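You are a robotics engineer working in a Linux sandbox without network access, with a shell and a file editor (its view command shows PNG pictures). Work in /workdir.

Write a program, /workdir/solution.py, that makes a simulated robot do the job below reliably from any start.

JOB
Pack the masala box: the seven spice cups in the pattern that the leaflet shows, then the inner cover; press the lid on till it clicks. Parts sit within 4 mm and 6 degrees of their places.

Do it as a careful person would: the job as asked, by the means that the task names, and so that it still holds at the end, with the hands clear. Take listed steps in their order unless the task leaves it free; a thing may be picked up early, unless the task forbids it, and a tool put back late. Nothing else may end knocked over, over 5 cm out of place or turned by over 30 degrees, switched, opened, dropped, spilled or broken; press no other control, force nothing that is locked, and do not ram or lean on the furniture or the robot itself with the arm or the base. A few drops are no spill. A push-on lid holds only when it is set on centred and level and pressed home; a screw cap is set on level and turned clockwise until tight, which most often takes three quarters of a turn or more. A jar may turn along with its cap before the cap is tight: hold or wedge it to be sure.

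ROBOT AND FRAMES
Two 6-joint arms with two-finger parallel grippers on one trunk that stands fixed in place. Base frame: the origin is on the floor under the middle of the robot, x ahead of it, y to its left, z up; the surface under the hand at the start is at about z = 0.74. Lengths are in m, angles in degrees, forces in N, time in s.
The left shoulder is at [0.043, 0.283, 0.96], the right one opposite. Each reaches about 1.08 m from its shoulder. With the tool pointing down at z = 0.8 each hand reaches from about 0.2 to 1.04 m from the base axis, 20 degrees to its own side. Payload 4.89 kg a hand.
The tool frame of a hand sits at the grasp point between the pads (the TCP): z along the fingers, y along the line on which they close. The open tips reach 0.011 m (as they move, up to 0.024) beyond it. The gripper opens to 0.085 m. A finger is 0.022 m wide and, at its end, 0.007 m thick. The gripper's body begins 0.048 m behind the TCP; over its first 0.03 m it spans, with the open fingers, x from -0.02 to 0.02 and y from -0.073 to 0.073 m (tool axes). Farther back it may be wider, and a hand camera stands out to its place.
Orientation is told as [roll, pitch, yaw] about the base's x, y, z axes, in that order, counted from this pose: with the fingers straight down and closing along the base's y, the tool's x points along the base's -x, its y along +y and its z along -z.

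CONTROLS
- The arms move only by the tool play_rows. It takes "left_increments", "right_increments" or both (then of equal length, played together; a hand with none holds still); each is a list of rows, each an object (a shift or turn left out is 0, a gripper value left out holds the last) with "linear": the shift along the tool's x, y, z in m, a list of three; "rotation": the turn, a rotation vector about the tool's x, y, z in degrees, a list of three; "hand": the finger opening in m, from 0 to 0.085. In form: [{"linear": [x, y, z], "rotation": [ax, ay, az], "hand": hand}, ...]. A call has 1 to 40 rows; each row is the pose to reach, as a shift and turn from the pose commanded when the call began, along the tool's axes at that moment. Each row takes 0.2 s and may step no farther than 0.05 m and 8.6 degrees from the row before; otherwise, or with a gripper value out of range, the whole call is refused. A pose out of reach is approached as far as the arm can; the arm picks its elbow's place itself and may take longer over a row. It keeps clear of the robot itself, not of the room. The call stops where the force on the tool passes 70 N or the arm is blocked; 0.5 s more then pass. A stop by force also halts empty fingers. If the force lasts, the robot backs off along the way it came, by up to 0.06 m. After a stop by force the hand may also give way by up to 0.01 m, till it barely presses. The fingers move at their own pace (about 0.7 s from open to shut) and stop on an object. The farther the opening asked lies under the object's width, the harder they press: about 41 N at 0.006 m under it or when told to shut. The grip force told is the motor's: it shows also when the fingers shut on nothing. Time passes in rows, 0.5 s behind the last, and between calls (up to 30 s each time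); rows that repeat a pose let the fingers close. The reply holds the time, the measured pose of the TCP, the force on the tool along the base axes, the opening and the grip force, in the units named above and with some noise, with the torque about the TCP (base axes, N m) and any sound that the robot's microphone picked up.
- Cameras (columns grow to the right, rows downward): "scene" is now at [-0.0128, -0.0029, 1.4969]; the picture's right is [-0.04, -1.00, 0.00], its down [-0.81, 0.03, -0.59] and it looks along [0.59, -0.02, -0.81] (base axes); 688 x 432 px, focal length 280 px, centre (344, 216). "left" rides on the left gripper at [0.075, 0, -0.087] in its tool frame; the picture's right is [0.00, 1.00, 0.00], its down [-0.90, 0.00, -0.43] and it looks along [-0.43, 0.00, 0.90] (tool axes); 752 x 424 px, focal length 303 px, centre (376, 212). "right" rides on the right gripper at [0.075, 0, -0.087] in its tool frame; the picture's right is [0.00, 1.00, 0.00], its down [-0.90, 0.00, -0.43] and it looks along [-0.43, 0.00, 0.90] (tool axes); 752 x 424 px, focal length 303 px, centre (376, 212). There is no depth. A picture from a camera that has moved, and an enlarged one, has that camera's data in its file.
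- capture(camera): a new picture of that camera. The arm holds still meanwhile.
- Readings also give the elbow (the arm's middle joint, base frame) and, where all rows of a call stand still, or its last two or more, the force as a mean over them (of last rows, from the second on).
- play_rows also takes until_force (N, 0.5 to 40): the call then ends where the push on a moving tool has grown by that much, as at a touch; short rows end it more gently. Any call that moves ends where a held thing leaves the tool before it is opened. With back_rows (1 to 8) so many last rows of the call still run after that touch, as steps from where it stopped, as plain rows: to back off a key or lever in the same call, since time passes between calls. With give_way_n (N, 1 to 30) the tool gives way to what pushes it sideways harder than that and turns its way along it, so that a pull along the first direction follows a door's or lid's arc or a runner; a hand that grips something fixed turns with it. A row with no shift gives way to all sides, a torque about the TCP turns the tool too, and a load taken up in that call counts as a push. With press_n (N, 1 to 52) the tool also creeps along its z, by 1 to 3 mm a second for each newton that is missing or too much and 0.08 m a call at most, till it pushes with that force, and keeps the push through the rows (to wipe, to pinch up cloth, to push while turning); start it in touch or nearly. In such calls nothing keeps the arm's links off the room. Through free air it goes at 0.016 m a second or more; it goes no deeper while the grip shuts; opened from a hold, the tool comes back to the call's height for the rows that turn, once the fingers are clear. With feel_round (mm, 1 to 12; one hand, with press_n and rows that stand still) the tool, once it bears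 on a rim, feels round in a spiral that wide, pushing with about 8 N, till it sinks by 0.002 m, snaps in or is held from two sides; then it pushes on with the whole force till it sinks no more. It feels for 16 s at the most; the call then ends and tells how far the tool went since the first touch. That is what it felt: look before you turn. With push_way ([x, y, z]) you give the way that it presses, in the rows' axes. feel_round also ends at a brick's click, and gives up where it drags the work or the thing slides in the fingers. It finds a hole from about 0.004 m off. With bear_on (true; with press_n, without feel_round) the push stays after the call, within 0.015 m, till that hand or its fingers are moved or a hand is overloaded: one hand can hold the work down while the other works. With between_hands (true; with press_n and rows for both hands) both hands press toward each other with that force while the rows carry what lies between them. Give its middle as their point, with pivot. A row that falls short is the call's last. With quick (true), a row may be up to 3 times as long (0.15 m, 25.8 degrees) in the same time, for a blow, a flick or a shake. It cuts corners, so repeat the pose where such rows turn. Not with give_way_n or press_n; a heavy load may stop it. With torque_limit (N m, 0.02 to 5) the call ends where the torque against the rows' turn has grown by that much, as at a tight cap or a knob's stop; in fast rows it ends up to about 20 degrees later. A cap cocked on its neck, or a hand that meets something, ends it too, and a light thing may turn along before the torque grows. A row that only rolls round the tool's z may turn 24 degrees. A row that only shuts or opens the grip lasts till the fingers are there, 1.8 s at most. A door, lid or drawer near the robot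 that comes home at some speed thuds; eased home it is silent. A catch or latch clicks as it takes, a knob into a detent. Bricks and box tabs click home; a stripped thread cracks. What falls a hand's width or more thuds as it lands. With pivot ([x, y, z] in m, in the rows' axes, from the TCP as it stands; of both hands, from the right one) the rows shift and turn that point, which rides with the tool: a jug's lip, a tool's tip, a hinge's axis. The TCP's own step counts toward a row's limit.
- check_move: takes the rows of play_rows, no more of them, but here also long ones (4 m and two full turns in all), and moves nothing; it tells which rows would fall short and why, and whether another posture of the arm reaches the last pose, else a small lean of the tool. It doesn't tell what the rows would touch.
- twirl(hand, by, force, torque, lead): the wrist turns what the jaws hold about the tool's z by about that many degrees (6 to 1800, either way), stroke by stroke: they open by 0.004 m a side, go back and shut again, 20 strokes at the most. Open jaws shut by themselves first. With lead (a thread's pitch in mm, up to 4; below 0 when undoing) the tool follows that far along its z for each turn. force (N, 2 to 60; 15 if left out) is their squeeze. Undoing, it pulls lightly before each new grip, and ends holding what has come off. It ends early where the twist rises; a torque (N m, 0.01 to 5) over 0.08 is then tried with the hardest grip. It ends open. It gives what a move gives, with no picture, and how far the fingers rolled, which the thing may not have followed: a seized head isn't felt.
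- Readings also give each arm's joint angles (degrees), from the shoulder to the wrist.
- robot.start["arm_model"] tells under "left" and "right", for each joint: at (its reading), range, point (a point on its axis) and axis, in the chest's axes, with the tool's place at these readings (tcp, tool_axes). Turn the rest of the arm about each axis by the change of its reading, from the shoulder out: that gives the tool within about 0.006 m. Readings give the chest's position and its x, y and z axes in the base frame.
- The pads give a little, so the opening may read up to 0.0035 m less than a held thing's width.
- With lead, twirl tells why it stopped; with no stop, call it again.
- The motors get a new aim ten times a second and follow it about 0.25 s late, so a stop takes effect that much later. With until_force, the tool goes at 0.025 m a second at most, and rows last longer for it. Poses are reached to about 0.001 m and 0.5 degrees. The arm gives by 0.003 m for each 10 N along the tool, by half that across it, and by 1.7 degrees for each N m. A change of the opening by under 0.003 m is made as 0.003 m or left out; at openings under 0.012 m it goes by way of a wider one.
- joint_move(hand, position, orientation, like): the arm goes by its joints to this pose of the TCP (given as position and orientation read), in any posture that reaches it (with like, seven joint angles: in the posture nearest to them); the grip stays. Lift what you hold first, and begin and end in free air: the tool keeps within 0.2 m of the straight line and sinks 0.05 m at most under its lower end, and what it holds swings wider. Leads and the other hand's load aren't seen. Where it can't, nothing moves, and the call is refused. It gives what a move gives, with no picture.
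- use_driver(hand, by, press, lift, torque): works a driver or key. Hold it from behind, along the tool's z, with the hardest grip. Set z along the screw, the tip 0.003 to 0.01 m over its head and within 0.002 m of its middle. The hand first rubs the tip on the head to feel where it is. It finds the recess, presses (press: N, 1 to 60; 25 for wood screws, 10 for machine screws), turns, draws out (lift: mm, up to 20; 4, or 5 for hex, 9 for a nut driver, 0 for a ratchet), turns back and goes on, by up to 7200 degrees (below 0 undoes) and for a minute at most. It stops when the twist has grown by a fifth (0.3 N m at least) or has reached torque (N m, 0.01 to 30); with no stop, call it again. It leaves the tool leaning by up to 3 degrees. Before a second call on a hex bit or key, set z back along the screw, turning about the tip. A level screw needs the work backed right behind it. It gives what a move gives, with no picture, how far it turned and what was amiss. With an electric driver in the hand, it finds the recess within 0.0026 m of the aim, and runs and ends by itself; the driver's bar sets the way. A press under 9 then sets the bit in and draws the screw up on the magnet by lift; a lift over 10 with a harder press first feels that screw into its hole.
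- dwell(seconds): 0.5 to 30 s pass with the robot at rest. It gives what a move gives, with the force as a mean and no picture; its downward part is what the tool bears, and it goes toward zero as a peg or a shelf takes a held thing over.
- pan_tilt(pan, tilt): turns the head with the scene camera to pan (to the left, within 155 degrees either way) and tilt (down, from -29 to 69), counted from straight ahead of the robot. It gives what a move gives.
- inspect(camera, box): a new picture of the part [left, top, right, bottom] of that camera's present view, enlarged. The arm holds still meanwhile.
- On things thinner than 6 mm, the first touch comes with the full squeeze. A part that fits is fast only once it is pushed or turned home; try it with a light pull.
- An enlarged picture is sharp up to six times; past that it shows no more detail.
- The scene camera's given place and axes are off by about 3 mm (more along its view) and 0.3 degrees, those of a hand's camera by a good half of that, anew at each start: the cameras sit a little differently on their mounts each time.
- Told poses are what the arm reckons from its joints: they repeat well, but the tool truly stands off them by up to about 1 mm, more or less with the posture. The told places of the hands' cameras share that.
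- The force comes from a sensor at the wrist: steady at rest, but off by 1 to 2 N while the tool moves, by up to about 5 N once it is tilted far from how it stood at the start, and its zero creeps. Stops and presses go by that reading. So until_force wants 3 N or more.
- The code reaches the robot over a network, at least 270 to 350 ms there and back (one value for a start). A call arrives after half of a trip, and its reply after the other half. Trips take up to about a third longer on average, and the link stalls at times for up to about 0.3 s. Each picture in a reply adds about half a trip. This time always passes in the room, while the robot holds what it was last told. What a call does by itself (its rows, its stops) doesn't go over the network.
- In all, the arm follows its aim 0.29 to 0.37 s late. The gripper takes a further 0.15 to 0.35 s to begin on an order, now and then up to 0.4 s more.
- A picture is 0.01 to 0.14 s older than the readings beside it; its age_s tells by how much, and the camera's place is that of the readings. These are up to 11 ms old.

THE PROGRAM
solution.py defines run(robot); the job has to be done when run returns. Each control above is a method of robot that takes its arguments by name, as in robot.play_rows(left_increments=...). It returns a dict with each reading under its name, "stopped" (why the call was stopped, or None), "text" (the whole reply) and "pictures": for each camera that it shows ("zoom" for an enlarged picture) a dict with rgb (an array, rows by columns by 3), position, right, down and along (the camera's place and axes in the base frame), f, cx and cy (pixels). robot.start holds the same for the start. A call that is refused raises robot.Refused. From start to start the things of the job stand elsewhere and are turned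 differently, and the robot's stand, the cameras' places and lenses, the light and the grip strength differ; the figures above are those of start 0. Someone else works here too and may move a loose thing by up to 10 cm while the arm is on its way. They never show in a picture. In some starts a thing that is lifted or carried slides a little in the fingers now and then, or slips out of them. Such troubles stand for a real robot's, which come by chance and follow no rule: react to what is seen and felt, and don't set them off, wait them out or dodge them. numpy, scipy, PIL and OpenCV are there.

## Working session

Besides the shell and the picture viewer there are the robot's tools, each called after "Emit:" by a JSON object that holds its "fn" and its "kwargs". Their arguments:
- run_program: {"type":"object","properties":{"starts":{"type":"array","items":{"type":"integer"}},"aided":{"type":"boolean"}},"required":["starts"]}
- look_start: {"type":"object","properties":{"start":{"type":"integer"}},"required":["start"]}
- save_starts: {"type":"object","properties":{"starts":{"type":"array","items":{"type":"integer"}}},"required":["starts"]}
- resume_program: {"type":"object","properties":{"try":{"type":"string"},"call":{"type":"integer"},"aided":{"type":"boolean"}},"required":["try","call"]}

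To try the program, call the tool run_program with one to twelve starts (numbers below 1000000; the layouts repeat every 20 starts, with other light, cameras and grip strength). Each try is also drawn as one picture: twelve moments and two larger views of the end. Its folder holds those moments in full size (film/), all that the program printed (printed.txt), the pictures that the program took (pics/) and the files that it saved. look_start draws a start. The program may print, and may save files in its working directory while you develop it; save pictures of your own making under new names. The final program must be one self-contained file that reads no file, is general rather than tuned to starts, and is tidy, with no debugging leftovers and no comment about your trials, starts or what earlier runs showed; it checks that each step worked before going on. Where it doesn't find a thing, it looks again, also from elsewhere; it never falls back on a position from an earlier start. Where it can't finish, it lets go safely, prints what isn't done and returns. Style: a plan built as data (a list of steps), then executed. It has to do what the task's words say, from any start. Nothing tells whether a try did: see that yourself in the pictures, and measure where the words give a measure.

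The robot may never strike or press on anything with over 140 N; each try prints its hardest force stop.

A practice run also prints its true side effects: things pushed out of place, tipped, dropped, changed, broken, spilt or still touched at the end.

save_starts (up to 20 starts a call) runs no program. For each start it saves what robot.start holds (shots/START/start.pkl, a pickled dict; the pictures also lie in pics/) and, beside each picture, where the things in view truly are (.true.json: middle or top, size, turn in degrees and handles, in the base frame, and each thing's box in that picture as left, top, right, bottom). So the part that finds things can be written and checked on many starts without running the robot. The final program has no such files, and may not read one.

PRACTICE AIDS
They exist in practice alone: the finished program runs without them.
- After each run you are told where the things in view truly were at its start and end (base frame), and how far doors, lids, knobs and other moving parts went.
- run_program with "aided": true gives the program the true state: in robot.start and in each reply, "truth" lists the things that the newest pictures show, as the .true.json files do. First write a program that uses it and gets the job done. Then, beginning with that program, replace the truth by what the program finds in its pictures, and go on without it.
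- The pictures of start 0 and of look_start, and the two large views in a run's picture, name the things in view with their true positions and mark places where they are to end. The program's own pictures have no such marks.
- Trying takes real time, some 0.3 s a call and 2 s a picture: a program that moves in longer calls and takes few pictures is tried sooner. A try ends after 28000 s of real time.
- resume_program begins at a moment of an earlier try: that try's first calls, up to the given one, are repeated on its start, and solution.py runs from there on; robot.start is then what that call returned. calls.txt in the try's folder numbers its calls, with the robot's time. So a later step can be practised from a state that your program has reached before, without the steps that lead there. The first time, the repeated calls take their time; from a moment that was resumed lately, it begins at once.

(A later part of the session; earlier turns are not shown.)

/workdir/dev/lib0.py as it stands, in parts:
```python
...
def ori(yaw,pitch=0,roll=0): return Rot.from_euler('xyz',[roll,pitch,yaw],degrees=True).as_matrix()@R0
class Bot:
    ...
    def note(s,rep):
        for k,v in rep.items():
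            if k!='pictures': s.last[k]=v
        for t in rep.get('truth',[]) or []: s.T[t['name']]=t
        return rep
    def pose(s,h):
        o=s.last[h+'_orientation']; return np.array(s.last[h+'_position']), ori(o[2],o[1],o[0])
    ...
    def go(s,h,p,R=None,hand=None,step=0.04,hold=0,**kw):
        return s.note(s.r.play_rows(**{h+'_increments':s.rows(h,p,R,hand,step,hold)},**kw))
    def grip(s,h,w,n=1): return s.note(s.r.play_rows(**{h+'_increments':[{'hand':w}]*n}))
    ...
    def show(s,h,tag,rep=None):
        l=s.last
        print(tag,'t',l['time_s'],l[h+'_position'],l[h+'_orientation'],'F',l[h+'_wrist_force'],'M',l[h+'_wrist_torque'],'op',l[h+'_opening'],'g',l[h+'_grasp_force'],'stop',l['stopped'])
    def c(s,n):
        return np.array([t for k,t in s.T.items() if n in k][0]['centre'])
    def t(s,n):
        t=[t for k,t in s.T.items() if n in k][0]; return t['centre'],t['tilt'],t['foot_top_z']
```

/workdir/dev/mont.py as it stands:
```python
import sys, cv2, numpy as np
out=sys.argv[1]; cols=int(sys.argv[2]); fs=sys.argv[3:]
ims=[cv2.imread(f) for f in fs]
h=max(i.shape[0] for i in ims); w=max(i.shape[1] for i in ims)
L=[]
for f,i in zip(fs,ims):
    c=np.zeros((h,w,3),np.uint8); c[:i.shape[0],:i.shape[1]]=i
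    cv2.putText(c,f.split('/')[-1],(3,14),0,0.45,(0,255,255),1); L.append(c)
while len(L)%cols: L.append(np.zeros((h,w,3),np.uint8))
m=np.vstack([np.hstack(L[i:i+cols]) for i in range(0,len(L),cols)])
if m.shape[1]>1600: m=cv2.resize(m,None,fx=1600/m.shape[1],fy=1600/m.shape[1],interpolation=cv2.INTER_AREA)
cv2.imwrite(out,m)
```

Emit:
{"fn": "run_program", "kwargs": {"starts": [0], "aided": true}}

```text
start 0: the program ran to its end; ended at 35 s after 23 calls; force stops 0; side effects: none; picture: runs/006_start0/film.png
truly, at the start (base frame, m): round masala box middle [0.599, -0.044, 0.764], turned -94.0 degrees; turmeric cup middle [0.383, -0.262, 0.758], turned -4.0 degrees; chilli powder cup middle [0.436, -0.119, 0.758], turned 132.0 degrees; mustard seed cup middle [0.67, -0.517, 0.758], turned -120.0 degrees; salt cup middle [0.433, 0.116, 0.758], turned -103.0 degrees; cardamom cup middle [0.5, -0.282, 0.758], turned -6.0 degrees; cumin cup middle [0.368, 0.222, 0.758], turned -54.0 degrees; coriander seed cup middle [0.791, -0.445, 0.758], turned -69.0 degrees; white-rimmed inner cover middle [0.699, -0.258, 0.749], turned -93.0 degrees; domed masala box lid middle [0.694, 0.331, 0.763], turned -70.0 degrees; masala box leaflet middle [0.924, -0.063, 0.873], turned -89.0 degrees
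truly, at the end (base frame, m): round masala box middle [0.599, -0.044, 0.764], turned -94.0 degrees; turmeric cup middle [0.383, -0.262, 0.758], turned -4.0 degrees; chilli powder cup middle [0.438, -0.118, 0.758], turned 131.0 degrees; mustard seed cup middle [0.67, -0.517, 0.758], turned -120.0 degrees; salt cup middle [0.433, 0.116, 0.758], turned -103.0 degrees; cardamom cup middle [0.5, -0.282, 0.758], turned -6.0 degrees; cumin cup middle [0.368, 0.222, 0.758], turned -54.0 degrees; white-rimmed inner cover middle [0.699, -0.258, 0.749], turned -93.0 degrees; domed masala box lid middle [0.694, 0.331, 0.763], turned -70.0 degrees; masala box leaflet middle [0.924, -0.063, 0.873], turned -89.0 degrees
fill t 9.7 [0.4363, -0.1191, 0.7927] [0.0, 0.1, 0.0] F [-0.3, -0.4, 1.3] M [0.03, -0.01, 0.01] op 0.0252 g 0.0 stop stopped in row 16 (right hand): the force on the tool changed by as much as was asked; the commanded pose now lies on the row's line, as far along as the tool got
  dwell t 11.5 [0.4364, -0.119, 0.7927] [0.0, 0.1, 0.0] F [-0.4, -0.4, 0.6] M [0.05, -0.02, 0.01] op 0.0252 g 0.1 stop None
up t 12.7 [0.4362, -0.1188, 0.7947] [0.0, 0.1, 0.0] F [0.0, -1.0, 0.5] M [0.15, 0.04, 0.03] op 0.0256 g 0.0 stop None
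open 0.03 t 14.0 [0.4361, -0.1188, 0.7947] [0.0, 0.1, 0.0] F [-0.2, -0.7, -0.1] M [0.1, 0.03, 0.03] op 0.0304 g 0.0 stop None
open 0.034 t 15.7 [0.4362, -0.1188, 0.7945] [0.0, 0.1, 0.0] F [-0.4, -0.7, -0.1] M [0.11, -0.02, 0.03] op 0.034 g 0.1 stop None
open 0.038 t 17.4 [0.4362, -0.1188, 0.7943] [0.0, 0.1, 0.0] F [-0.1, -0.4, -0.5] M [0.06, 0.01, 0.03] op 0.0389 g 0.1 stop None
open 0.042 t 19.1 [0.4362, -0.1188, 0.7942] [0.0, 0.1, 0.0] F [-0.1, -0.7, -0.3] M [0.1, 0.01, 0.03] op 0.0432 g 0.0 stop None
open 0.046 t 20.8 [0.4363, -0.119, 0.7939] [0.0, 0.1, 0.0] F [-0.1, -0.7, -0.1] M [0.1, 0.02, 0.02] op 0.0472 g 0.1 stop None
([0.437, -0.119, 0.76], 1, [0.741, 0.778])
lift t 23.4 [0.4357, -0.119, 0.823] [0.0, -0.4, 0.0] F [-0.7, -0.7, -0.6] M [0.06, -0.07, 0.0] op 0.0472 g 0.0 stop None
([0.437, -0.119, 0.789], 2, [0.769, 0.808])
  dwell t 27.7 [0.4356, -0.1191, 0.8236] [0.0, -0.4, 0.0] F [-0.1, -0.8, -1.3] M [0.07, 0.02, -0.01] op 0.0472 g 0.0 stop None
([0.437, -0.119, 0.789], 2, [0.77, 0.808])
```

```bash
cd /workdir; ls runs/006_start0/pics | grep png | tr '\n' ' '; python3 dev/mont.py view/a.png 2 $(ls runs/006_start0/pics/*right.png | tail -7 | head -6)
```

```text
000_left.png 000_right.png 000_scene.png 002_right.png 004_right.png 008_right.png 018_right.png 021_right.png 023_right.png 028_right.png 
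```

View /workdir/view/a.png

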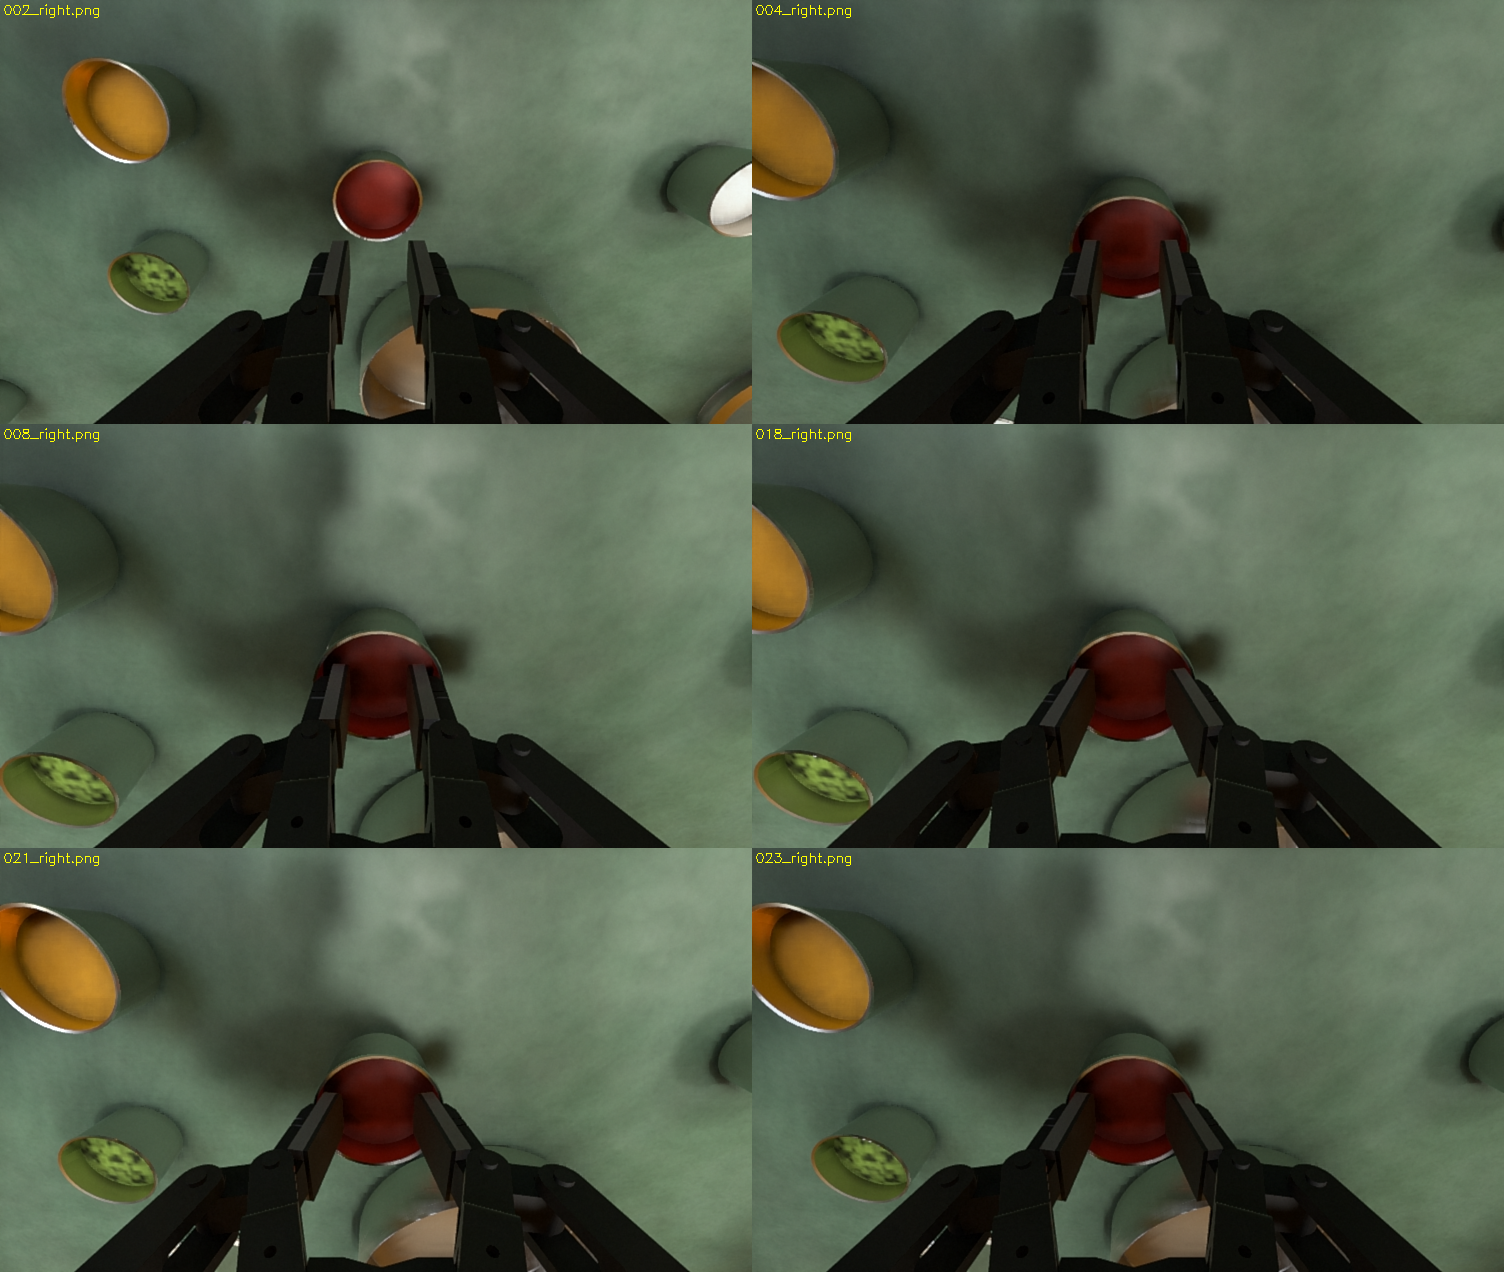

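```bash
cd /workdir; cat > dev/rect.py <<'E'
import cv2, json, numpy as np
def load(p):
    j=json.load(open(p+'.json')); j={k:np.array(v) if isinstance(v,list) else v for k,v in j.items()}; j['rgb']=cv2.imread(p+'.png')[:,:,::-1].copy(); return j
a=load('runs/003_start0/pics/001_zoom'); b=load('runs/003_start0/pics/005_zoom')
def ray(c,u,v): return c['along']+c['right']*(u-c['cx'])/c['f']+c['down']*(v-c['cy'])/c['f']
g=a['rgb'].min(2); m=(g>110).astype(np.uint8)
cs,_=cv2.findContours(m,cv2.RETR_EXTERNAL,cv2.CHAIN_APPROX_NONE); c=max(cs,key=cv2.contourArea)
q=cv2.approxPolyDP(c,8,True)[:,0]; print(q)
R=[ray(a,u+.5,v+.5) for u,v in q]
A=np.array([R[1],-R[2],R[3]]).T; s=np.linalg.solve(A,R[0]); P=[R[0],R[1]*s[0],R[2]*s[1],R[3]*s[2]]
L=[np.linalg.norm(P[i]-P[(i+1)%4]) for i in range(4)]; k=0.42/max(L); P=[a['position']+p*k for p in P]
print(np.round(P,4),np.array(L)*k)
i0=int(np.argmin(q.sum(1))); TL=P[i0]; nb=[P[(i0+1)%4],P[(i0-1)%4]]; nb.sort(key=lambda p:-p[2]); ex=(nb[0]-TL); ey=nb[1]-TL
ex/=np.linalg.norm(ex); ey/=np.linalg.norm(ey)
U,V=np.meshgrid(np.arange(0.27,0.42,0.00015),np.arange(0.16,0.325,0.00015))
D=TL+U[...,None]*ex+V[...,None]*ey-b['position']; z=D@b['along']
im=cv2.remap(b['rgb'],(b['cx']-.5+b['f']*(D@b['right'])/z).astype(np.float32),(b['cy']-.5+b['f']*(D@b['down'])/z).astype(np.float32),cv2.INTER_CUBIC)
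cv2.imwrite('view/a.png',im[:,:,::-1])
gr=cv2.GaussianBlur(cv2.cvtColor(im,cv2.COLOR_RGB2GRAY),(0,0),1.5)
print(cv2.HoughCircles(gr,cv2.HOUGH_GRADIENT_ALT,1,20,param1=60,param2=0.8,minRadius=40,maxRadius=450))
E
python3 dev/rect.py
```

```text
[[572  39]
 [104  51]
 [135 388]
 [552 374]]
[[ 0.9866 -0.2695  1.0062]
 [ 0.9833  0.1505  1.0053]
 [ 0.8321  0.149   0.7465]
 [ 0.8353 -0.2709  0.7474]] [0.42       0.29980033 0.42       0.29980033]
[[[501.       512.       339.72354 ]
  [501.       512.       309.0122  ]
  [501.       512.       106.57597 ]
  [315.       617.        88.58536 ]
  [501.       512.        89.14389 ]
  [504.       302.        90.763756]
  [325.       497.       182.89551 ]
  [503.       719.       105.70262 ]
  [685.       611.        96.87179 ]
  [313.       402.        94.562325]
  [682.       409.        89.945305]
  [682.       409.       102.77246 ]
  [313.       402.       105.29897 ]
  [504.       302.       110.533295]
  [685.       611.       107.299614]
  [315.       617.       103.8075  ]
  [503.       719.        96.31216 ]
  [504.       302.       100.27648 ]
  [501.       512.        51.261322]
  [282.        73.        53.612972]
  [282.        73.        45.055405]
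  [698.        73.        45.035637]
  [698.        73.        52.455154]]]
```

View /workdir/view/a.png

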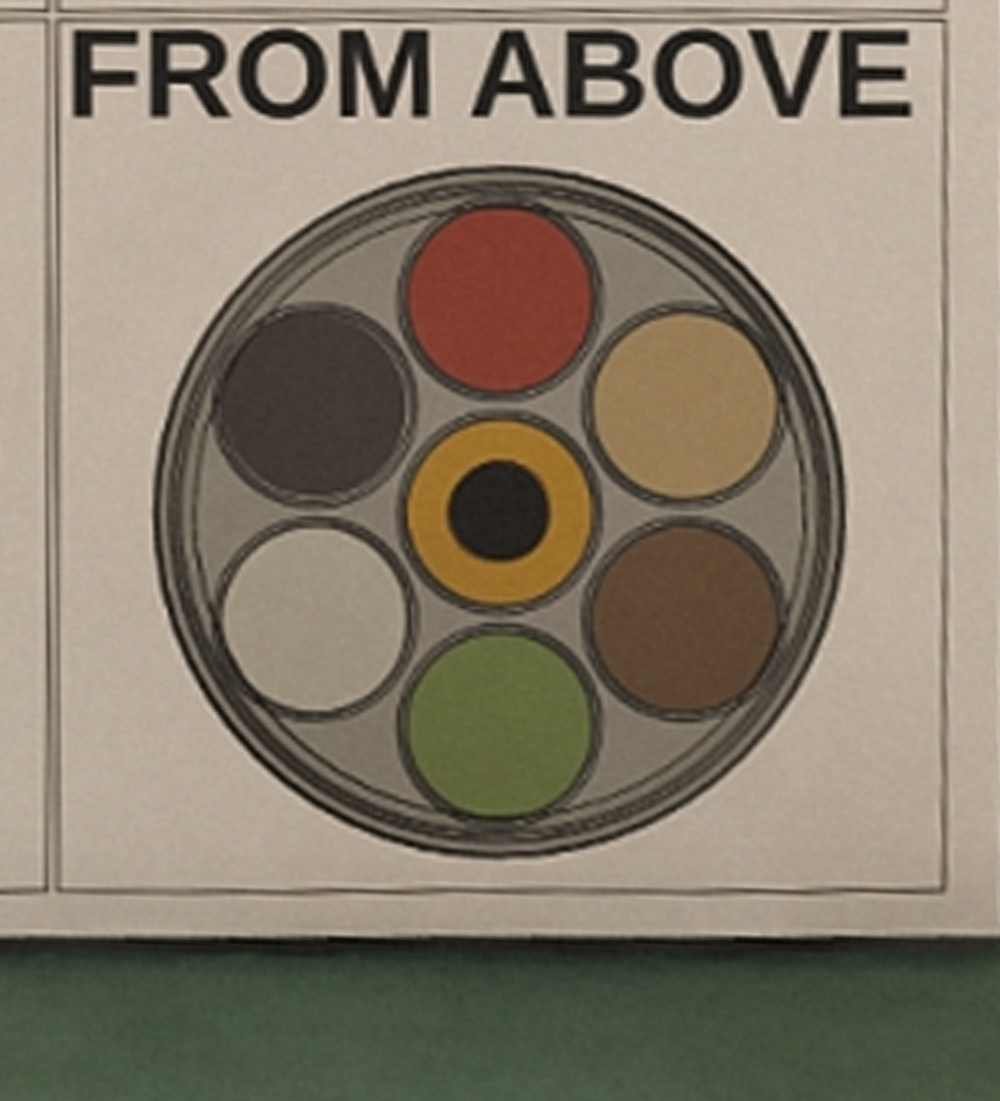

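```bash
cd /workdir; cat >> dev/lib0.py <<'E'
    def smooth(s,h,pts,R=None,hand=None,v=0.2,hold=0,**kw):
        p0,Rc=s.pose(h); R=Rc if R is None else R
        P=np.array([p0]+[np.array(p,float) for p in pts]); L=np.r_[0,np.cumsum(np.linalg.norm(np.diff(P,axis=0),axis=1))]
        rv=Rot.from_matrix(Rc.T@R).as_rotvec(degrees=True)
        n=int(min(40-hold,max(1,np.ceil(L[-1]*1.57/(v*0.2)),np.ceil(np.linalg.norm(rv)*1.57/8))))
        rows=[]
        for k in list(range(1,n+1))+[n]*hold:
            f=(1-np.cos(np.pi*k/n))/2
            p=np.array([np.interp(f*L[-1],L,P[:,i]) for i in range(3)])
            r={'linear':list(Rc.T@(p-p0)),'rotation':list(rv*f)}
            if hand is not None: r['hand']=hand
            rows.append(r)
        return s.note(s.r.play_rows(**{h+'_increments':rows},**kw))
    def shot(s,cam,tag,box=None):
        rep=s.note(s.r.capture(camera=cam) if box is None else s.r.inspect(camera=cam,box=box))
        pic=rep['pictures'][cam if box is None else 'zoom']
        s.log=getattr(s,'log',[]); s.log.append(dict(tag=tag,cam=cam,pic={k:v for k,v in pic.items() if k!='rgb'},png=cv2.imencode('.png',pic['rgb'])[1],truth=rep.get('truth'),state={k:v for k,v in s.last.items() if k.startswith(('left','right'))}))
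        return pic
    def save(s): pickle.dump(s.log,open('log.pkl','wb'))
E
cat > dev/e2.py <<'E'
PARK={'left':[0.5,0.5,1.08],'right':[0.5,-0.5,1.08]}
def snd(r):
    return [l for l in r['text'].split('\n') if not l.startswith(('left','right','chest','head','time'))]
def run(robot):
    b=Bot(robot)
    try: job(b,robot)
    finally: b.save()
def job(b,robot):
    for h in PARK: b.smooth(h,[PARK[h]],ori(0),v=0.24,hand=0.022)
    sc=b.shot('scene','overview')
    slots={'turmeric':None,'chilli':0,'coriander':-60,'cumin':-120,'cardamom':180,'salt':120,'mustard':60}
    last=None
    for n,a in slots.items():
        c=b.c(n); h='left' if c[1]>b.c('round masala')[1]+0.03 else 'right'
        if last and last!=h: b.smooth(last,[PARK[last]],ori(0),v=0.24)
        last=h
        b.smooth(h,[[c[0],c[1],0.87]],ori(0),hand=0.022,v=0.24); b.shot(h,'look '+n); c2=b.c(n)
        if np.linalg.norm(c2-c)>0.003: print('MOVED',n,c,c2); b.smooth(h,[[c2[0],c2[1],0.87]],ori(0)); b.shot(h,'look '+n)
        c=b.c(n)
        b.smooth(h,[[c[0],c[1],0.812]],ori(0)); b.shot(h,'near '+n); c2=b.c(n)
        if np.linalg.norm(c2-c)>0.003: print('MOVED late',n,c,c2); c=c2; b.smooth(h,[[c[0],c[1],0.812]],ori(0))
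        b.go(h,[c[0],c[1],0.7938],ori(0),step=0.004,until_force=4)
        b.grip(h,0.039); p0,_=b.pose(h)
        r=b.smooth(h,[[c[0],c[1],0.857]],ori(0),v=0.12); b.shot(h,'held '+n); o1=b.c(n)-b.pose(h)[0]; t1=b.t(n)[1]
        if r['stopped'] or snd(r): print(snd(r))
        B=b.c('round masala'); t=B[:2]+(0 if a is None else 0.059*np.array([np.cos(np.radians(a)),np.sin(np.radians(a))]))
        r=b.smooth(h,[[t[0],t[1],0.857]],ori(0),v=0.18); b.shot(h,'over '+n); o2=b.c(n)-b.pose(h)[0]
        if r['stopped'] or snd(r): print(snd(r))
        print(n,h,'off',np.round(o1*1e3,1),t1,np.round(o2*1e3,1),b.t(n)[1],'op',b.last[h+'_opening'],b.last[h+'_wrist_force'])
        if np.linalg.norm(o2-o1)>0.02: print('LOST',b.t(n)); b.grip(h,0.022); continue
        B=b.c('round masala'); t=B[:2]+(0 if a is None else 0.059*np.array([np.cos(np.radians(a)),np.sin(np.radians(a))]))
        q=t-o2[:2]
        b.smooth(h,[[q[0],q[1],0.857]],ori(0))
        r=b.go(h,[q[0],q[1],0.794],ori(0),step=0.005,until_force=4); b.show(h,'   set')
        b.grip(h,0.022); b.smooth(h,[[q[0],q[1],0.87]],ori(0)); b.shot(h,'placed '+n)
        print('   err',np.round((b.c(n)[:2]-t)*1e3,1),b.t(n))
    for n,h,zg,w in (('inner cover','right',0.7705,0.04),('domed','left',0.7935,0.05)):
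        if last and last!=h: b.smooth(last,[PARK[last]],ori(0),v=0.24)
        last=h; B=b.c('round masala')
        b.smooth(h,[[B[0],B[1],0.90]],ori(0),hand=0.085,v=0.24); b.shot(h,'box before '+n)
        c=b.c(n)
        b.smooth(h,[[c[0],c[1],0.88]],ori(0),hand=w,v=0.24); b.shot(h,'look '+n); c=b.c(n)
        b.smooth(h,[[c[0],c[1],0.83]],ori(0)); b.shot(h,'near '+n); c=b.c(n)
        b.smooth(h,[[c[0],c[1],0.83]],ori(0))
        b.go(h,[c[0],c[1],zg-0.008],ori(0),step=0.004,until_force=4); b.show(h,'touch '+n)
        p,_=b.pose(h); b.go(h,p+[0,0,0.002],ori(0)); b.grip(h,0.0); b.show(h,'grip'); p,_=b.pose(h)
        r=b.smooth(h,[p+[0,0,0.07]],ori(0),v=0.12); b.shot(h,'held '+n); print(snd(r)); b.show(h,'held'); o1=b.c(n)-b.pose(h)[0]
        r=b.smooth(h,[[B[0],B[1],p[2]+0.07]],ori(0),v=0.18); b.shot(h,'over '+n); print(snd(r)); o2=b.c(n)-b.pose(h)[0]; B=b.c('round masala')
        print(n,h,'off',np.round(o1*1e3,1),np.round(o2*1e3,1),b.t(n))
        q=B[:2]-o2[:2]
        b.smooth(h,[[q[0],q[1],p[2]+0.06]],ori(0)); b.shot(h,'over '+n)
        r=b.go(h,[q[0],q[1],p[2]+0.02],ori(0),step=0.002,until_force=4); b.show(h,'   set'); print(snd(r)); b.shot(h,'set '+n); print(b.t(n))
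        if h=='left':
            for F in (10,20,30,40):
                r=b.note(robot.play_rows(left_increments=[{}]*6,press_n=F)); b.show(h,f'press {F}'); print(snd(r)); b.shot(h,'pressed'); print(b.t(n))
                if 'click' in r['text']: break
        b.grip(h,w); p,_=b.pose(h); b.smooth(h,[p+[0,0,0.07]],ori(0)); b.shot(h,'placed '+n); print(b.t(n),b.t('round masala'))
    b.smooth(last,[PARK[last]],ori(0),v=0.24); b.shot('scene','end')
E
cat dev/lib0.py dev/e2.py > solution.py
```

```text
(no output)
```

Emit:
{"fn": "run_program", "kwargs": {"starts": [0], "aided": true}}

```text
start 0: the program ran to its end; ended at 284 s after 165 calls; force stops 0; side effects: none; picture: runs/007_start0/film.png
truly, at the start (base frame, m): round masala box middle [0.599, -0.044, 0.764], turned -94.0 degrees; turmeric cup middle [0.383, -0.262, 0.758], turned -4.0 degrees; chilli powder cup middle [0.436, -0.119, 0.758], turned 132.0 degrees; mustard seed cup middle [0.67, -0.517, 0.758], turned -120.0 degrees; salt cup middle [0.433, 0.116, 0.758], turned -103.0 degrees; cardamom cup middle [0.5, -0.282, 0.758], turned -6.0 degrees; cumin cup middle [0.368, 0.222, 0.758], turned -54.0 degrees; coriander seed cup middle [0.791, -0.445, 0.758], turned -69.0 degrees; white-rimmed inner cover middle [0.699, -0.258, 0.749], turned -93.0 degrees; domed masala box lid middle [0.694, 0.331, 0.763], turned -70.0 degrees; masala box leaflet middle [0.924, -0.063, 0.873], turned -89.0 degrees
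truly, at the end (base frame, m): round masala box middle [0.6, -0.045, 0.764], turned -94.0 degrees; turmeric cup middle [0.599, -0.041, 0.762], turned -3.0 degrees; chilli powder cup middle [0.659, -0.046, 0.762], turned 131.0 degrees; mustard seed cup middle [0.629, 0.005, 0.762], turned -120.0 degrees; salt cup middle [0.569, 0.007, 0.762], turned -100.0 degrees; cardamom cup middle [0.54, -0.041, 0.762], turned -4.0 degrees; cumin cup middle [0.57, -0.095, 0.762], turned -54.0 degrees; coriander seed cup middle [0.629, -0.093, 0.762], turned -66.0 degrees; white-rimmed inner cover middle [0.6, -0.047, 0.789], turned -93.0 degrees; domed masala box lid middle [0.6, -0.045, 0.803], turned -73.0 degrees
, 0.3, -1.2] M [-0.05, -0.07, 0.0] op 0.018 g 41.0 stop None
[]
inner cover right off [ -0.1   0.1 -18.3] [ -0.1  -0.2 -17.7] ([0.599, -0.044, 0.819], 0, [0.809, 0.828])
   set t 224.2 [0.5995, -0.0438, 0.8072] [0.0, -0.1, -0.4] F [-0.8, -1.2, -0.2] M [0.18, -0.17, 0.02] op 0.018 g 40.4 stop stopped in row 13 (right hand): the force on the tool changed by as much as was asked; the commanded pose now lies on the row's line, as far along as the tool got
["stopped in row 13 (right hand): the force on the tool changed by as much as was asked; the commanded pose now lies on the row's line, as far along as the tool got"]
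([0.599, -0.044, 0.789], 0, [0.78, 0.799])
([0.599, -0.047, 0.789], 0, [0.78, 0.799]) ([0.599, -0.045, 0.764], 0, [0.74, 0.789])
touch domed t 248.1 [0.6941, 0.3311, 0.7852] [0.4, 0.3, 0.0] F [0.0, -0.4, 0.3] M [0.04, 0.01, 0.01] op 0.05 g 0.1 stop None
grip t 250.9 [0.6942, 0.3312, 0.788] [0.0, -0.2, 0.0] F [0.4, -0.6, 0.1] M [0.19, -0.08, 0.0] op 0.0275 g 40.9 stop None
[]
held t 252.8 [0.6947, 0.3312, 0.8579] [0.0, 0.2, 0.0] F [-0.4, -0.3, -2.0] M [0.02, -0.06, -0.02] op 0.0275 g 41.1 stop None
[]
domed left off [ -0.7  -1.2 -24.9] [ -0.7  -1.  -25. ] ([0.598, -0.046, 0.833], 0, [0.809, 0.857])
   set t 263.0 [0.5999, -0.044, 0.8295] [0.0, -0.2, 0.0] F [0.4, -0.7, 0.4] M [0.07, 0.08, 0.0] op 0.0272 g 41.0 stop stopped in row 12 (left hand): the force on the tool changed by as much as was asked; the commanded pose now lies on the row's line, as far along as the tool got
["stopped in row 12 (left hand): the force on the tool changed by as much as was asked; the commanded pose now lies on the row's line, as far along as the tool got"]
([0.599, -0.045, 0.804], 0, [0.781, 0.827])
press 10 t 265.6 [0.6001, -0.0441, 0.8294] [0.0, -0.2, 0.0] F [-1.2, 0.4, 8.4] M [0.13, 0.13, 0.0] op 0.0272 g 40.7 stop None
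[]
([0.599, -0.045, 0.804], 0, [0.781, 0.827])
press 20 t 268.2 [0.6, -0.0438, 0.828] [0.0, -0.3, 0.0] F [-4.1, 2.6, 19.4] M [0.0, 0.31, 0.08] op 0.0272 g 41.4 stop None
['heard: snap']
([0.599, -0.045, 0.803], 0, [0.78, 0.826])
press 30 t 270.9 [0.6, -0.0438, 0.828] [0.0, -0.4, 0.0] F [-3.5, 3.4, 29.3] M [0.23, 0.25, 0.02] op 0.0272 g 41.0 stop None
[]
([0.599, -0.045, 0.803], 0, [0.78, 0.826])
press 40 t 273.5 [0.6001, -0.0439, 0.8279] [-0.1, -0.6, 0.1] F [-5.9, 5.3, 39.7] M [0.21, 0.24, 0.06] op 0.0272 g 41.0 stop None
[]
([0.599, -0.045, 0.803], 0, [0.78, 0.826])
([0.6, -0.045, 0.803], 0, [0.78, 0.826]) ([0.6, -0.045, 0.764], 0, [0.74, 0.789])
```

```bash
cd /workdir; head -34 runs/007_start0/printed.txt | cut -c1-190; cat > dev/logm.py <<'E'
import sys,pickle,cv2,numpy as np,re
log=pickle.load(open(sys.argv[1]+'/log.pkl','rb')); pat=sys.argv[2]; cols=int(sys.argv[3]) if len(sys.argv)>3 else 2
L=[]
for e in log:
    if re.search(pat,e['tag']):
        i=cv2.imdecode(e['png'],1)[:,:,::-1]; c=np.zeros((432,752,3),np.uint8); c[:i.shape[0],:i.shape[1]]=i; cv2.putText(c,e['tag']+' '+e['cam'],(3,16),0,0.6,(0,255,255),2); L.append(c)
L=L[:cols*4]
while len(L)%cols: L.append(np.zeros_like(L[0]))
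m=np.vstack([np.hstack(L[i:i+cols]) for i in range(0,len(L),cols)])
if m.shape[1]>1510: m=cv2.resize(m,None,fx=1504/m.shape[1],fy=1504/m.shape[1],interpolation=cv2.INTER_AREA)
cv2.imwrite('view/a.png',m)
E
python3 dev/logm.py runs/007_start0 'overview|over must|placed must|box before|over inner|set domed|over domed|look domed|look inner|end' 3; du -sh runs/007_start0; df -h . | tail -1
```

```text
turmeric right off [  0.    0.2 -35. ] 0 [  0.1  -0.2 -35.2] 0 op 0.0403 [-0.2, 0.0, -0.7]
   set t 27.0 [0.5997, -0.0437, 0.7965] [0.0, 0.1, -0.4] F [-0.9, -1.1, 0.3] M [0.14, -0.09, 0.01] op 0.0403 g 0.0 stop stopped in row 13 (right hand): the force on the tool changed by as mu
   err [0. 5.] ([0.599, -0.039, 0.762], 0, [0.744, 0.78])
chilli right off [  0.2   0.8 -35. ] 1 [  0.2  -0.7 -34.4] 0 op 0.0403 [0.0, -0.5, 0.1]
   set t 49.8 [0.658, -0.0434, 0.7963] [0.1, -0.2, 0.1] F [0.8, -0.1, 0.3] M [0.02, 0.15, 0.03] op 0.0403 g 0.0 stop stopped in row 13 (right hand): the force on the tool changed by as much 
   err [ 0. -3.] ([0.658, -0.047, 0.762], 0, [0.744, 0.78])
coriander right off [  0.3  -0.6 -34.4] 1 [  0.7   0.2 -35.3] 2 op 0.04 [0.4, -1.1, -0.6]
   set t 75.3 [0.628, -0.0947, 0.7971] [-0.1, -0.1, 0.1] F [-0.3, -0.5, -0.3] M [0.07, 0.01, 0.01] op 0.04 g 0.0 stop stopped in row 13 (right hand): the force on the tool changed by as much
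   err [0.5 3.1] ([0.629, -0.092, 0.762], 0, [0.744, 0.78])
cumin left off [ -0.9  -0.2 -34.9] 0 [ -1.1  -0.4 -34.9] 0 op 0.04 [-0.1, 0.3, -0.6]
   set t 105.5 [0.5706, -0.0942, 0.8017] [0.0, 0.0, 0.1] F [0.0, -0.4, -0.5] M [0.03, 0.0, -0.01] op 0.04 g 0.1 stop stopped in row 13 (left hand): the force on the tool changed by as much a
   err [-0.5  1.1] ([0.569, -0.094, 0.762], 0, [0.744, 0.78])
cardamom right off [  0.9  -0.3 -35. ] 0 [  0.2  -0.2 -34.6] 0 op 0.0403 [-0.9, -0.9, -0.1]
   set t 134.1 [0.5399, -0.0431, 0.7966] [0.1, 0.0, 0.1] F [0.0, -0.5, 0.7] M [0.03, 0.04, 0.0] op 0.0403 g 0.0 stop stopped in row 13 (right hand): the force on the tool changed by as much 
   err [0. 5.] ([0.54, -0.039, 0.762], 0, [0.744, 0.78])
salt left off [ -0.4  -0.3 -34.5] 1 [ -0.2  -0.7 -34.7] 1 op 0.0403 [-0.2, -0.4, -0.4]
   set t 162.3 [0.5703, 0.0071, 0.7968] [0.2, -0.4, 0.1] F [0.2, -0.2, 1.1] M [-0.01, -0.03, 0.0] op 0.0403 g 0.0 stop stopped in row 13 (left hand): the force on the tool changed by as much
   err [-1.5  0.9] ([0.568, 0.008, 0.762], 0, [0.744, 0.78])
mustard right off [  0.1  -0.3 -35.3] 1 [  0.4   0.  -34.6] 1 op 0.04 [0.0, -0.4, -0.2]
   set t 193.1 [0.6283, 0.0071, 0.8015] [0.1, 0.0, 0.1] F [-0.3, -0.9, -0.6] M [0.1, -0.04, 0.01] op 0.04 g 0.0 stop stopped in row 13 (right hand): the force on the tool changed by as much 
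   err [ 0.5 -1.1] ([0.629, 0.006, 0.762], 0, [0.744, 0.78])
touch inner cover t 210.2 [0.6992, -0.2582, 0.7653] [0.0, 0.0, 0.1] F [-0.7, 0.0, 1.1] M [0.0, -0.08, 0.04] op 0.0403 g 0.0 stop stopped in row 17 (right hand): the force on the tool changed
grip t 213.0 [0.6995, -0.2582, 0.7674] [0.0, 0.0, 0.1] F [-0.5, 0.3, 0.2] M [-0.06, -0.06, 0.0] op 0.018 g 40.5 stop None
[]
held t 214.9 [0.6991, -0.2581, 0.8373] [0.0, -0.1, 0.1] F [-0.7, 0.3, -1.2] M [-0.05, -0.07, 0.0] op 0.018 g 41.0 stop None
[]
inner cover right off [ -0.1   0.1 -18.3] [ -0.1  -0.2 -17.7] ([0.599, -0.044, 0.819], 0, [0.809, 0.828])
   set t 224.2 [0.5995, -0.0438, 0.8072] [0.0, -0.1, -0.4] F [-0.8, -1.2, -0.2] M [0.18, -0.17, 0.02] op 0.018 g 40.4 stop stopped in row 13 (right hand): the force on the tool changed by as
["stopped in row 13 (right hand): the force on the tool changed by as much as was asked; the commanded pose now lies on the row's line, as far along as the tool got"]
([0.599, -0.044, 0.789], 0, [0.78, 0.799])
([0.599, -0.047, 0.789], 0, [0.78, 0.799]) ([0.599, -0.045, 0.764], 0, [0.74, 0.789])
touch domed t 248.1 [0.6941, 0.3311, 0.7852] [0.4, 0.3, 0.0] F [0.0, -0.4, 0.3] M [0.04, 0.01, 0.01] op 0.05 g 0.1 stop None
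grip t 250.9 [0.6942, 0.3312, 0.788] [0.0, -0.2, 0.0] F [0.4, -0.6, 0.1] M [0.19, -0.08, 0.0] op 0.0275 g 40.9 stop None
[]
48M	runs/007_start0
/dev/vda        252G  1.5G   80G   2% /
```

View /workdir/view/a.png

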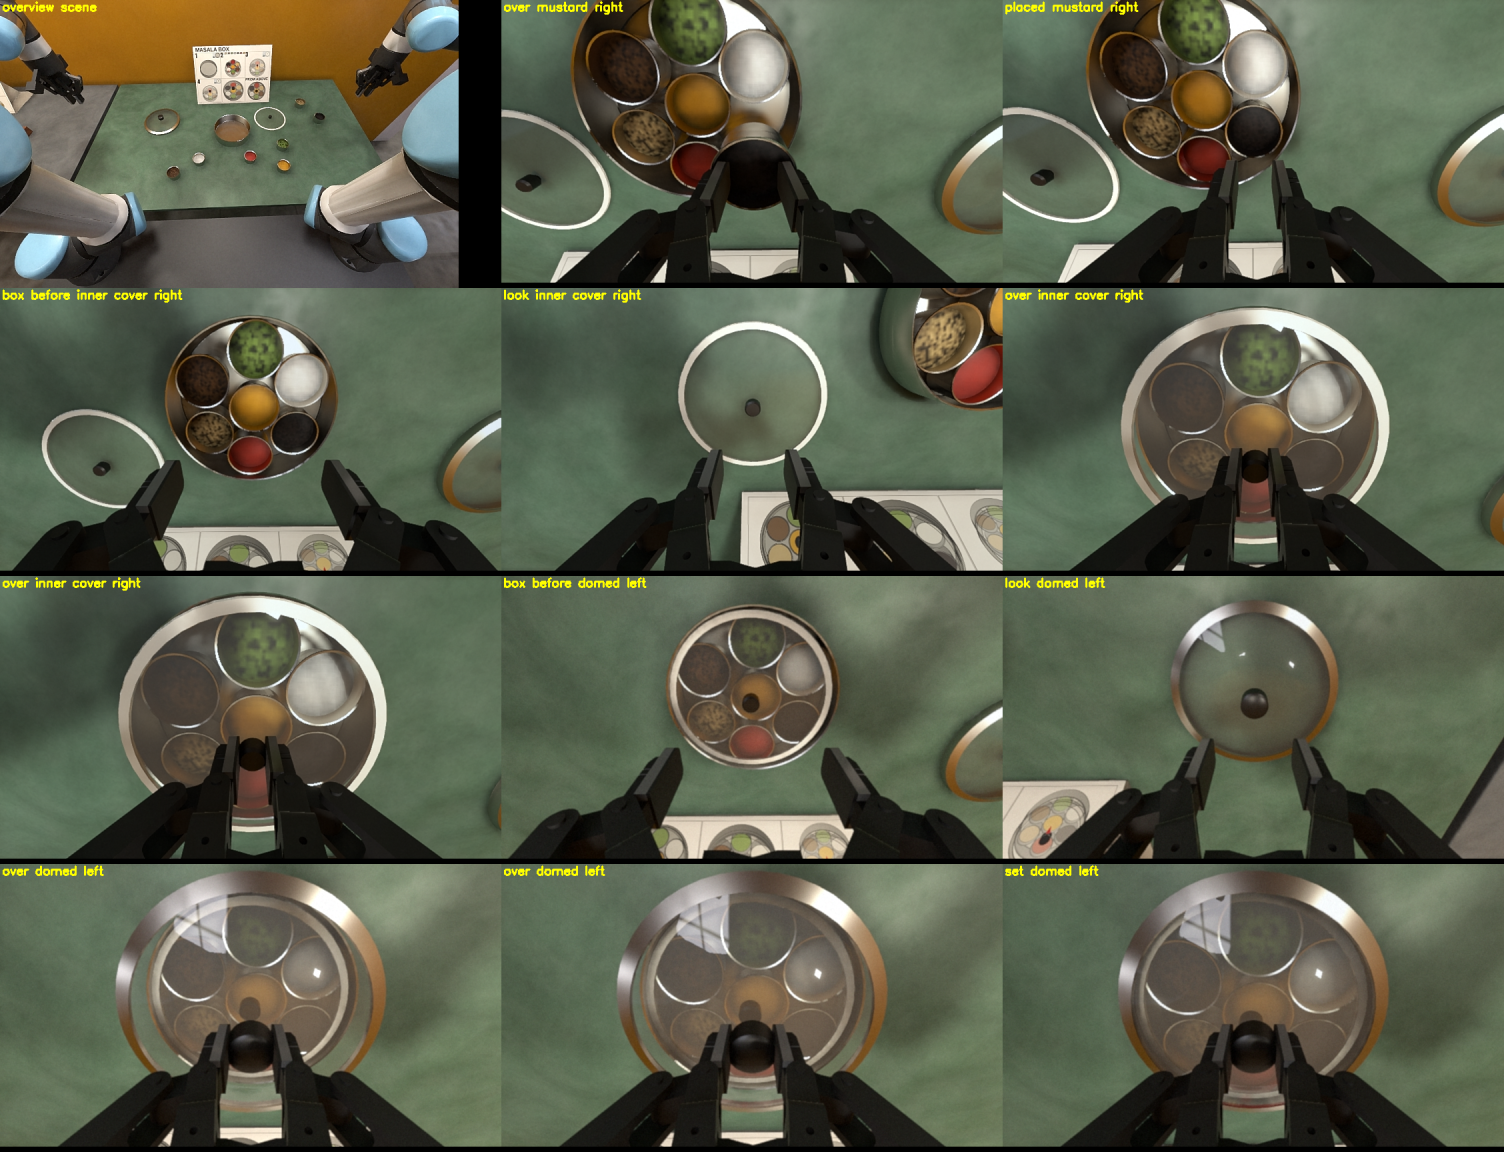

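```bash
cd /workdir; python3 - <<'E'
s=open('dev/e2.py').read()
s=s.replace("def snd(r):","OUT=open('out.txt','w')\nimport builtins\ndef print(*a): builtins.print(*a,file=OUT,flush=True)\ndef snd(r):")
s=s.replace("""    slots={""","""    b.note(robot.pan_tilt(pan=0,tilt=50)); sc=b.shot('scene','overview')
    for box in ([114,70,364,227],[324,70,574,227],[114,187,364,344],[324,187,574,344]): b.shot('scene','tile',box)
    for h in ('left','right'):
        B=b.c('round masala')
        for yaw,z in ((-60,0.90),(0,0.90),(60,0.90),(0,0.86)):
            b.smooth(h,[[B[0],B[1],z]],ori(yaw),v=0.24); b.shot(h,'calib'); B2=b.c('round masala')
            if np.linalg.norm(B2-B)>0.003: print('MOVED box',B,B2); B=B2
        b.smooth(h,[[B[0],B[1],0.78]],ori(0)); b.go(h,[B[0],B[1],0.762],ori(0),step=0.002,until_force=3); b.show(h,'floor')
        b.smooth(h,[[B[0],B[1],0.88],PARK[h]],ori(0),v=0.24)
    slots={""")
s=s.replace("b.go(h,[c[0],c[1],0.7938]","b.go(h,[c[0],c[1],0.7942]")
s=s.replace("""        r=b.smooth(h,[[t[0],t[1],0.857]],ori(0),v=0.18)""","""        Y=ori(0 if a is None else (a+90)%180-90)
        r=b.smooth(h,[[t[0],t[1],0.857]],Y,v=0.18)""")
s=s.replace("""        b.smooth(h,[[q[0],q[1],0.857]],ori(0))
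        r=b.go(h,[q[0],q[1],0.794],ori(0),step=0.005,until_force=4); b.show(h,'   set')
        b.grip(h,0.022); b.smooth(h,[[q[0],q[1],0.87]],ori(0))""","""        b.smooth(h,[[q[0],q[1],0.857]],Y)
        r=b.go(h,[q[0],q[1],p0[2]+0.0045],Y,step=0.005,until_force=4); b.show(h,'   set'); b.shot(h,'set '+n); print('   err',np.round((b.c(n)[:2]-t)*1e3,1),b.t(n))
        b.grip(h,0.024); b.smooth(h,[[q[0],q[1],0.87]],Y)""")
s=s.replace("b.go(h,p+[0,0,0.002],ori(0)); b.grip(h,0.0)","b.go(h,p+[0,0,0.004],ori(0)); b.grip(h,0.0)")
s=s.replace("for F in (10,20,30,40):","for F in (10,15,20,30,40):").replace("if 'click' in r['text']","if 'snap' in r['text']")
open('dev/e2.py','w').write(s)
s=open('dev/lib0.py').read().replace("'stop',l['stopped'])","'stop',(l['stopped'] or '')[:60])"); open('dev/lib0.py','w').write(s)
E
cat dev/lib0.py dev/e2.py > solution.py
```

```text
(no output)
```

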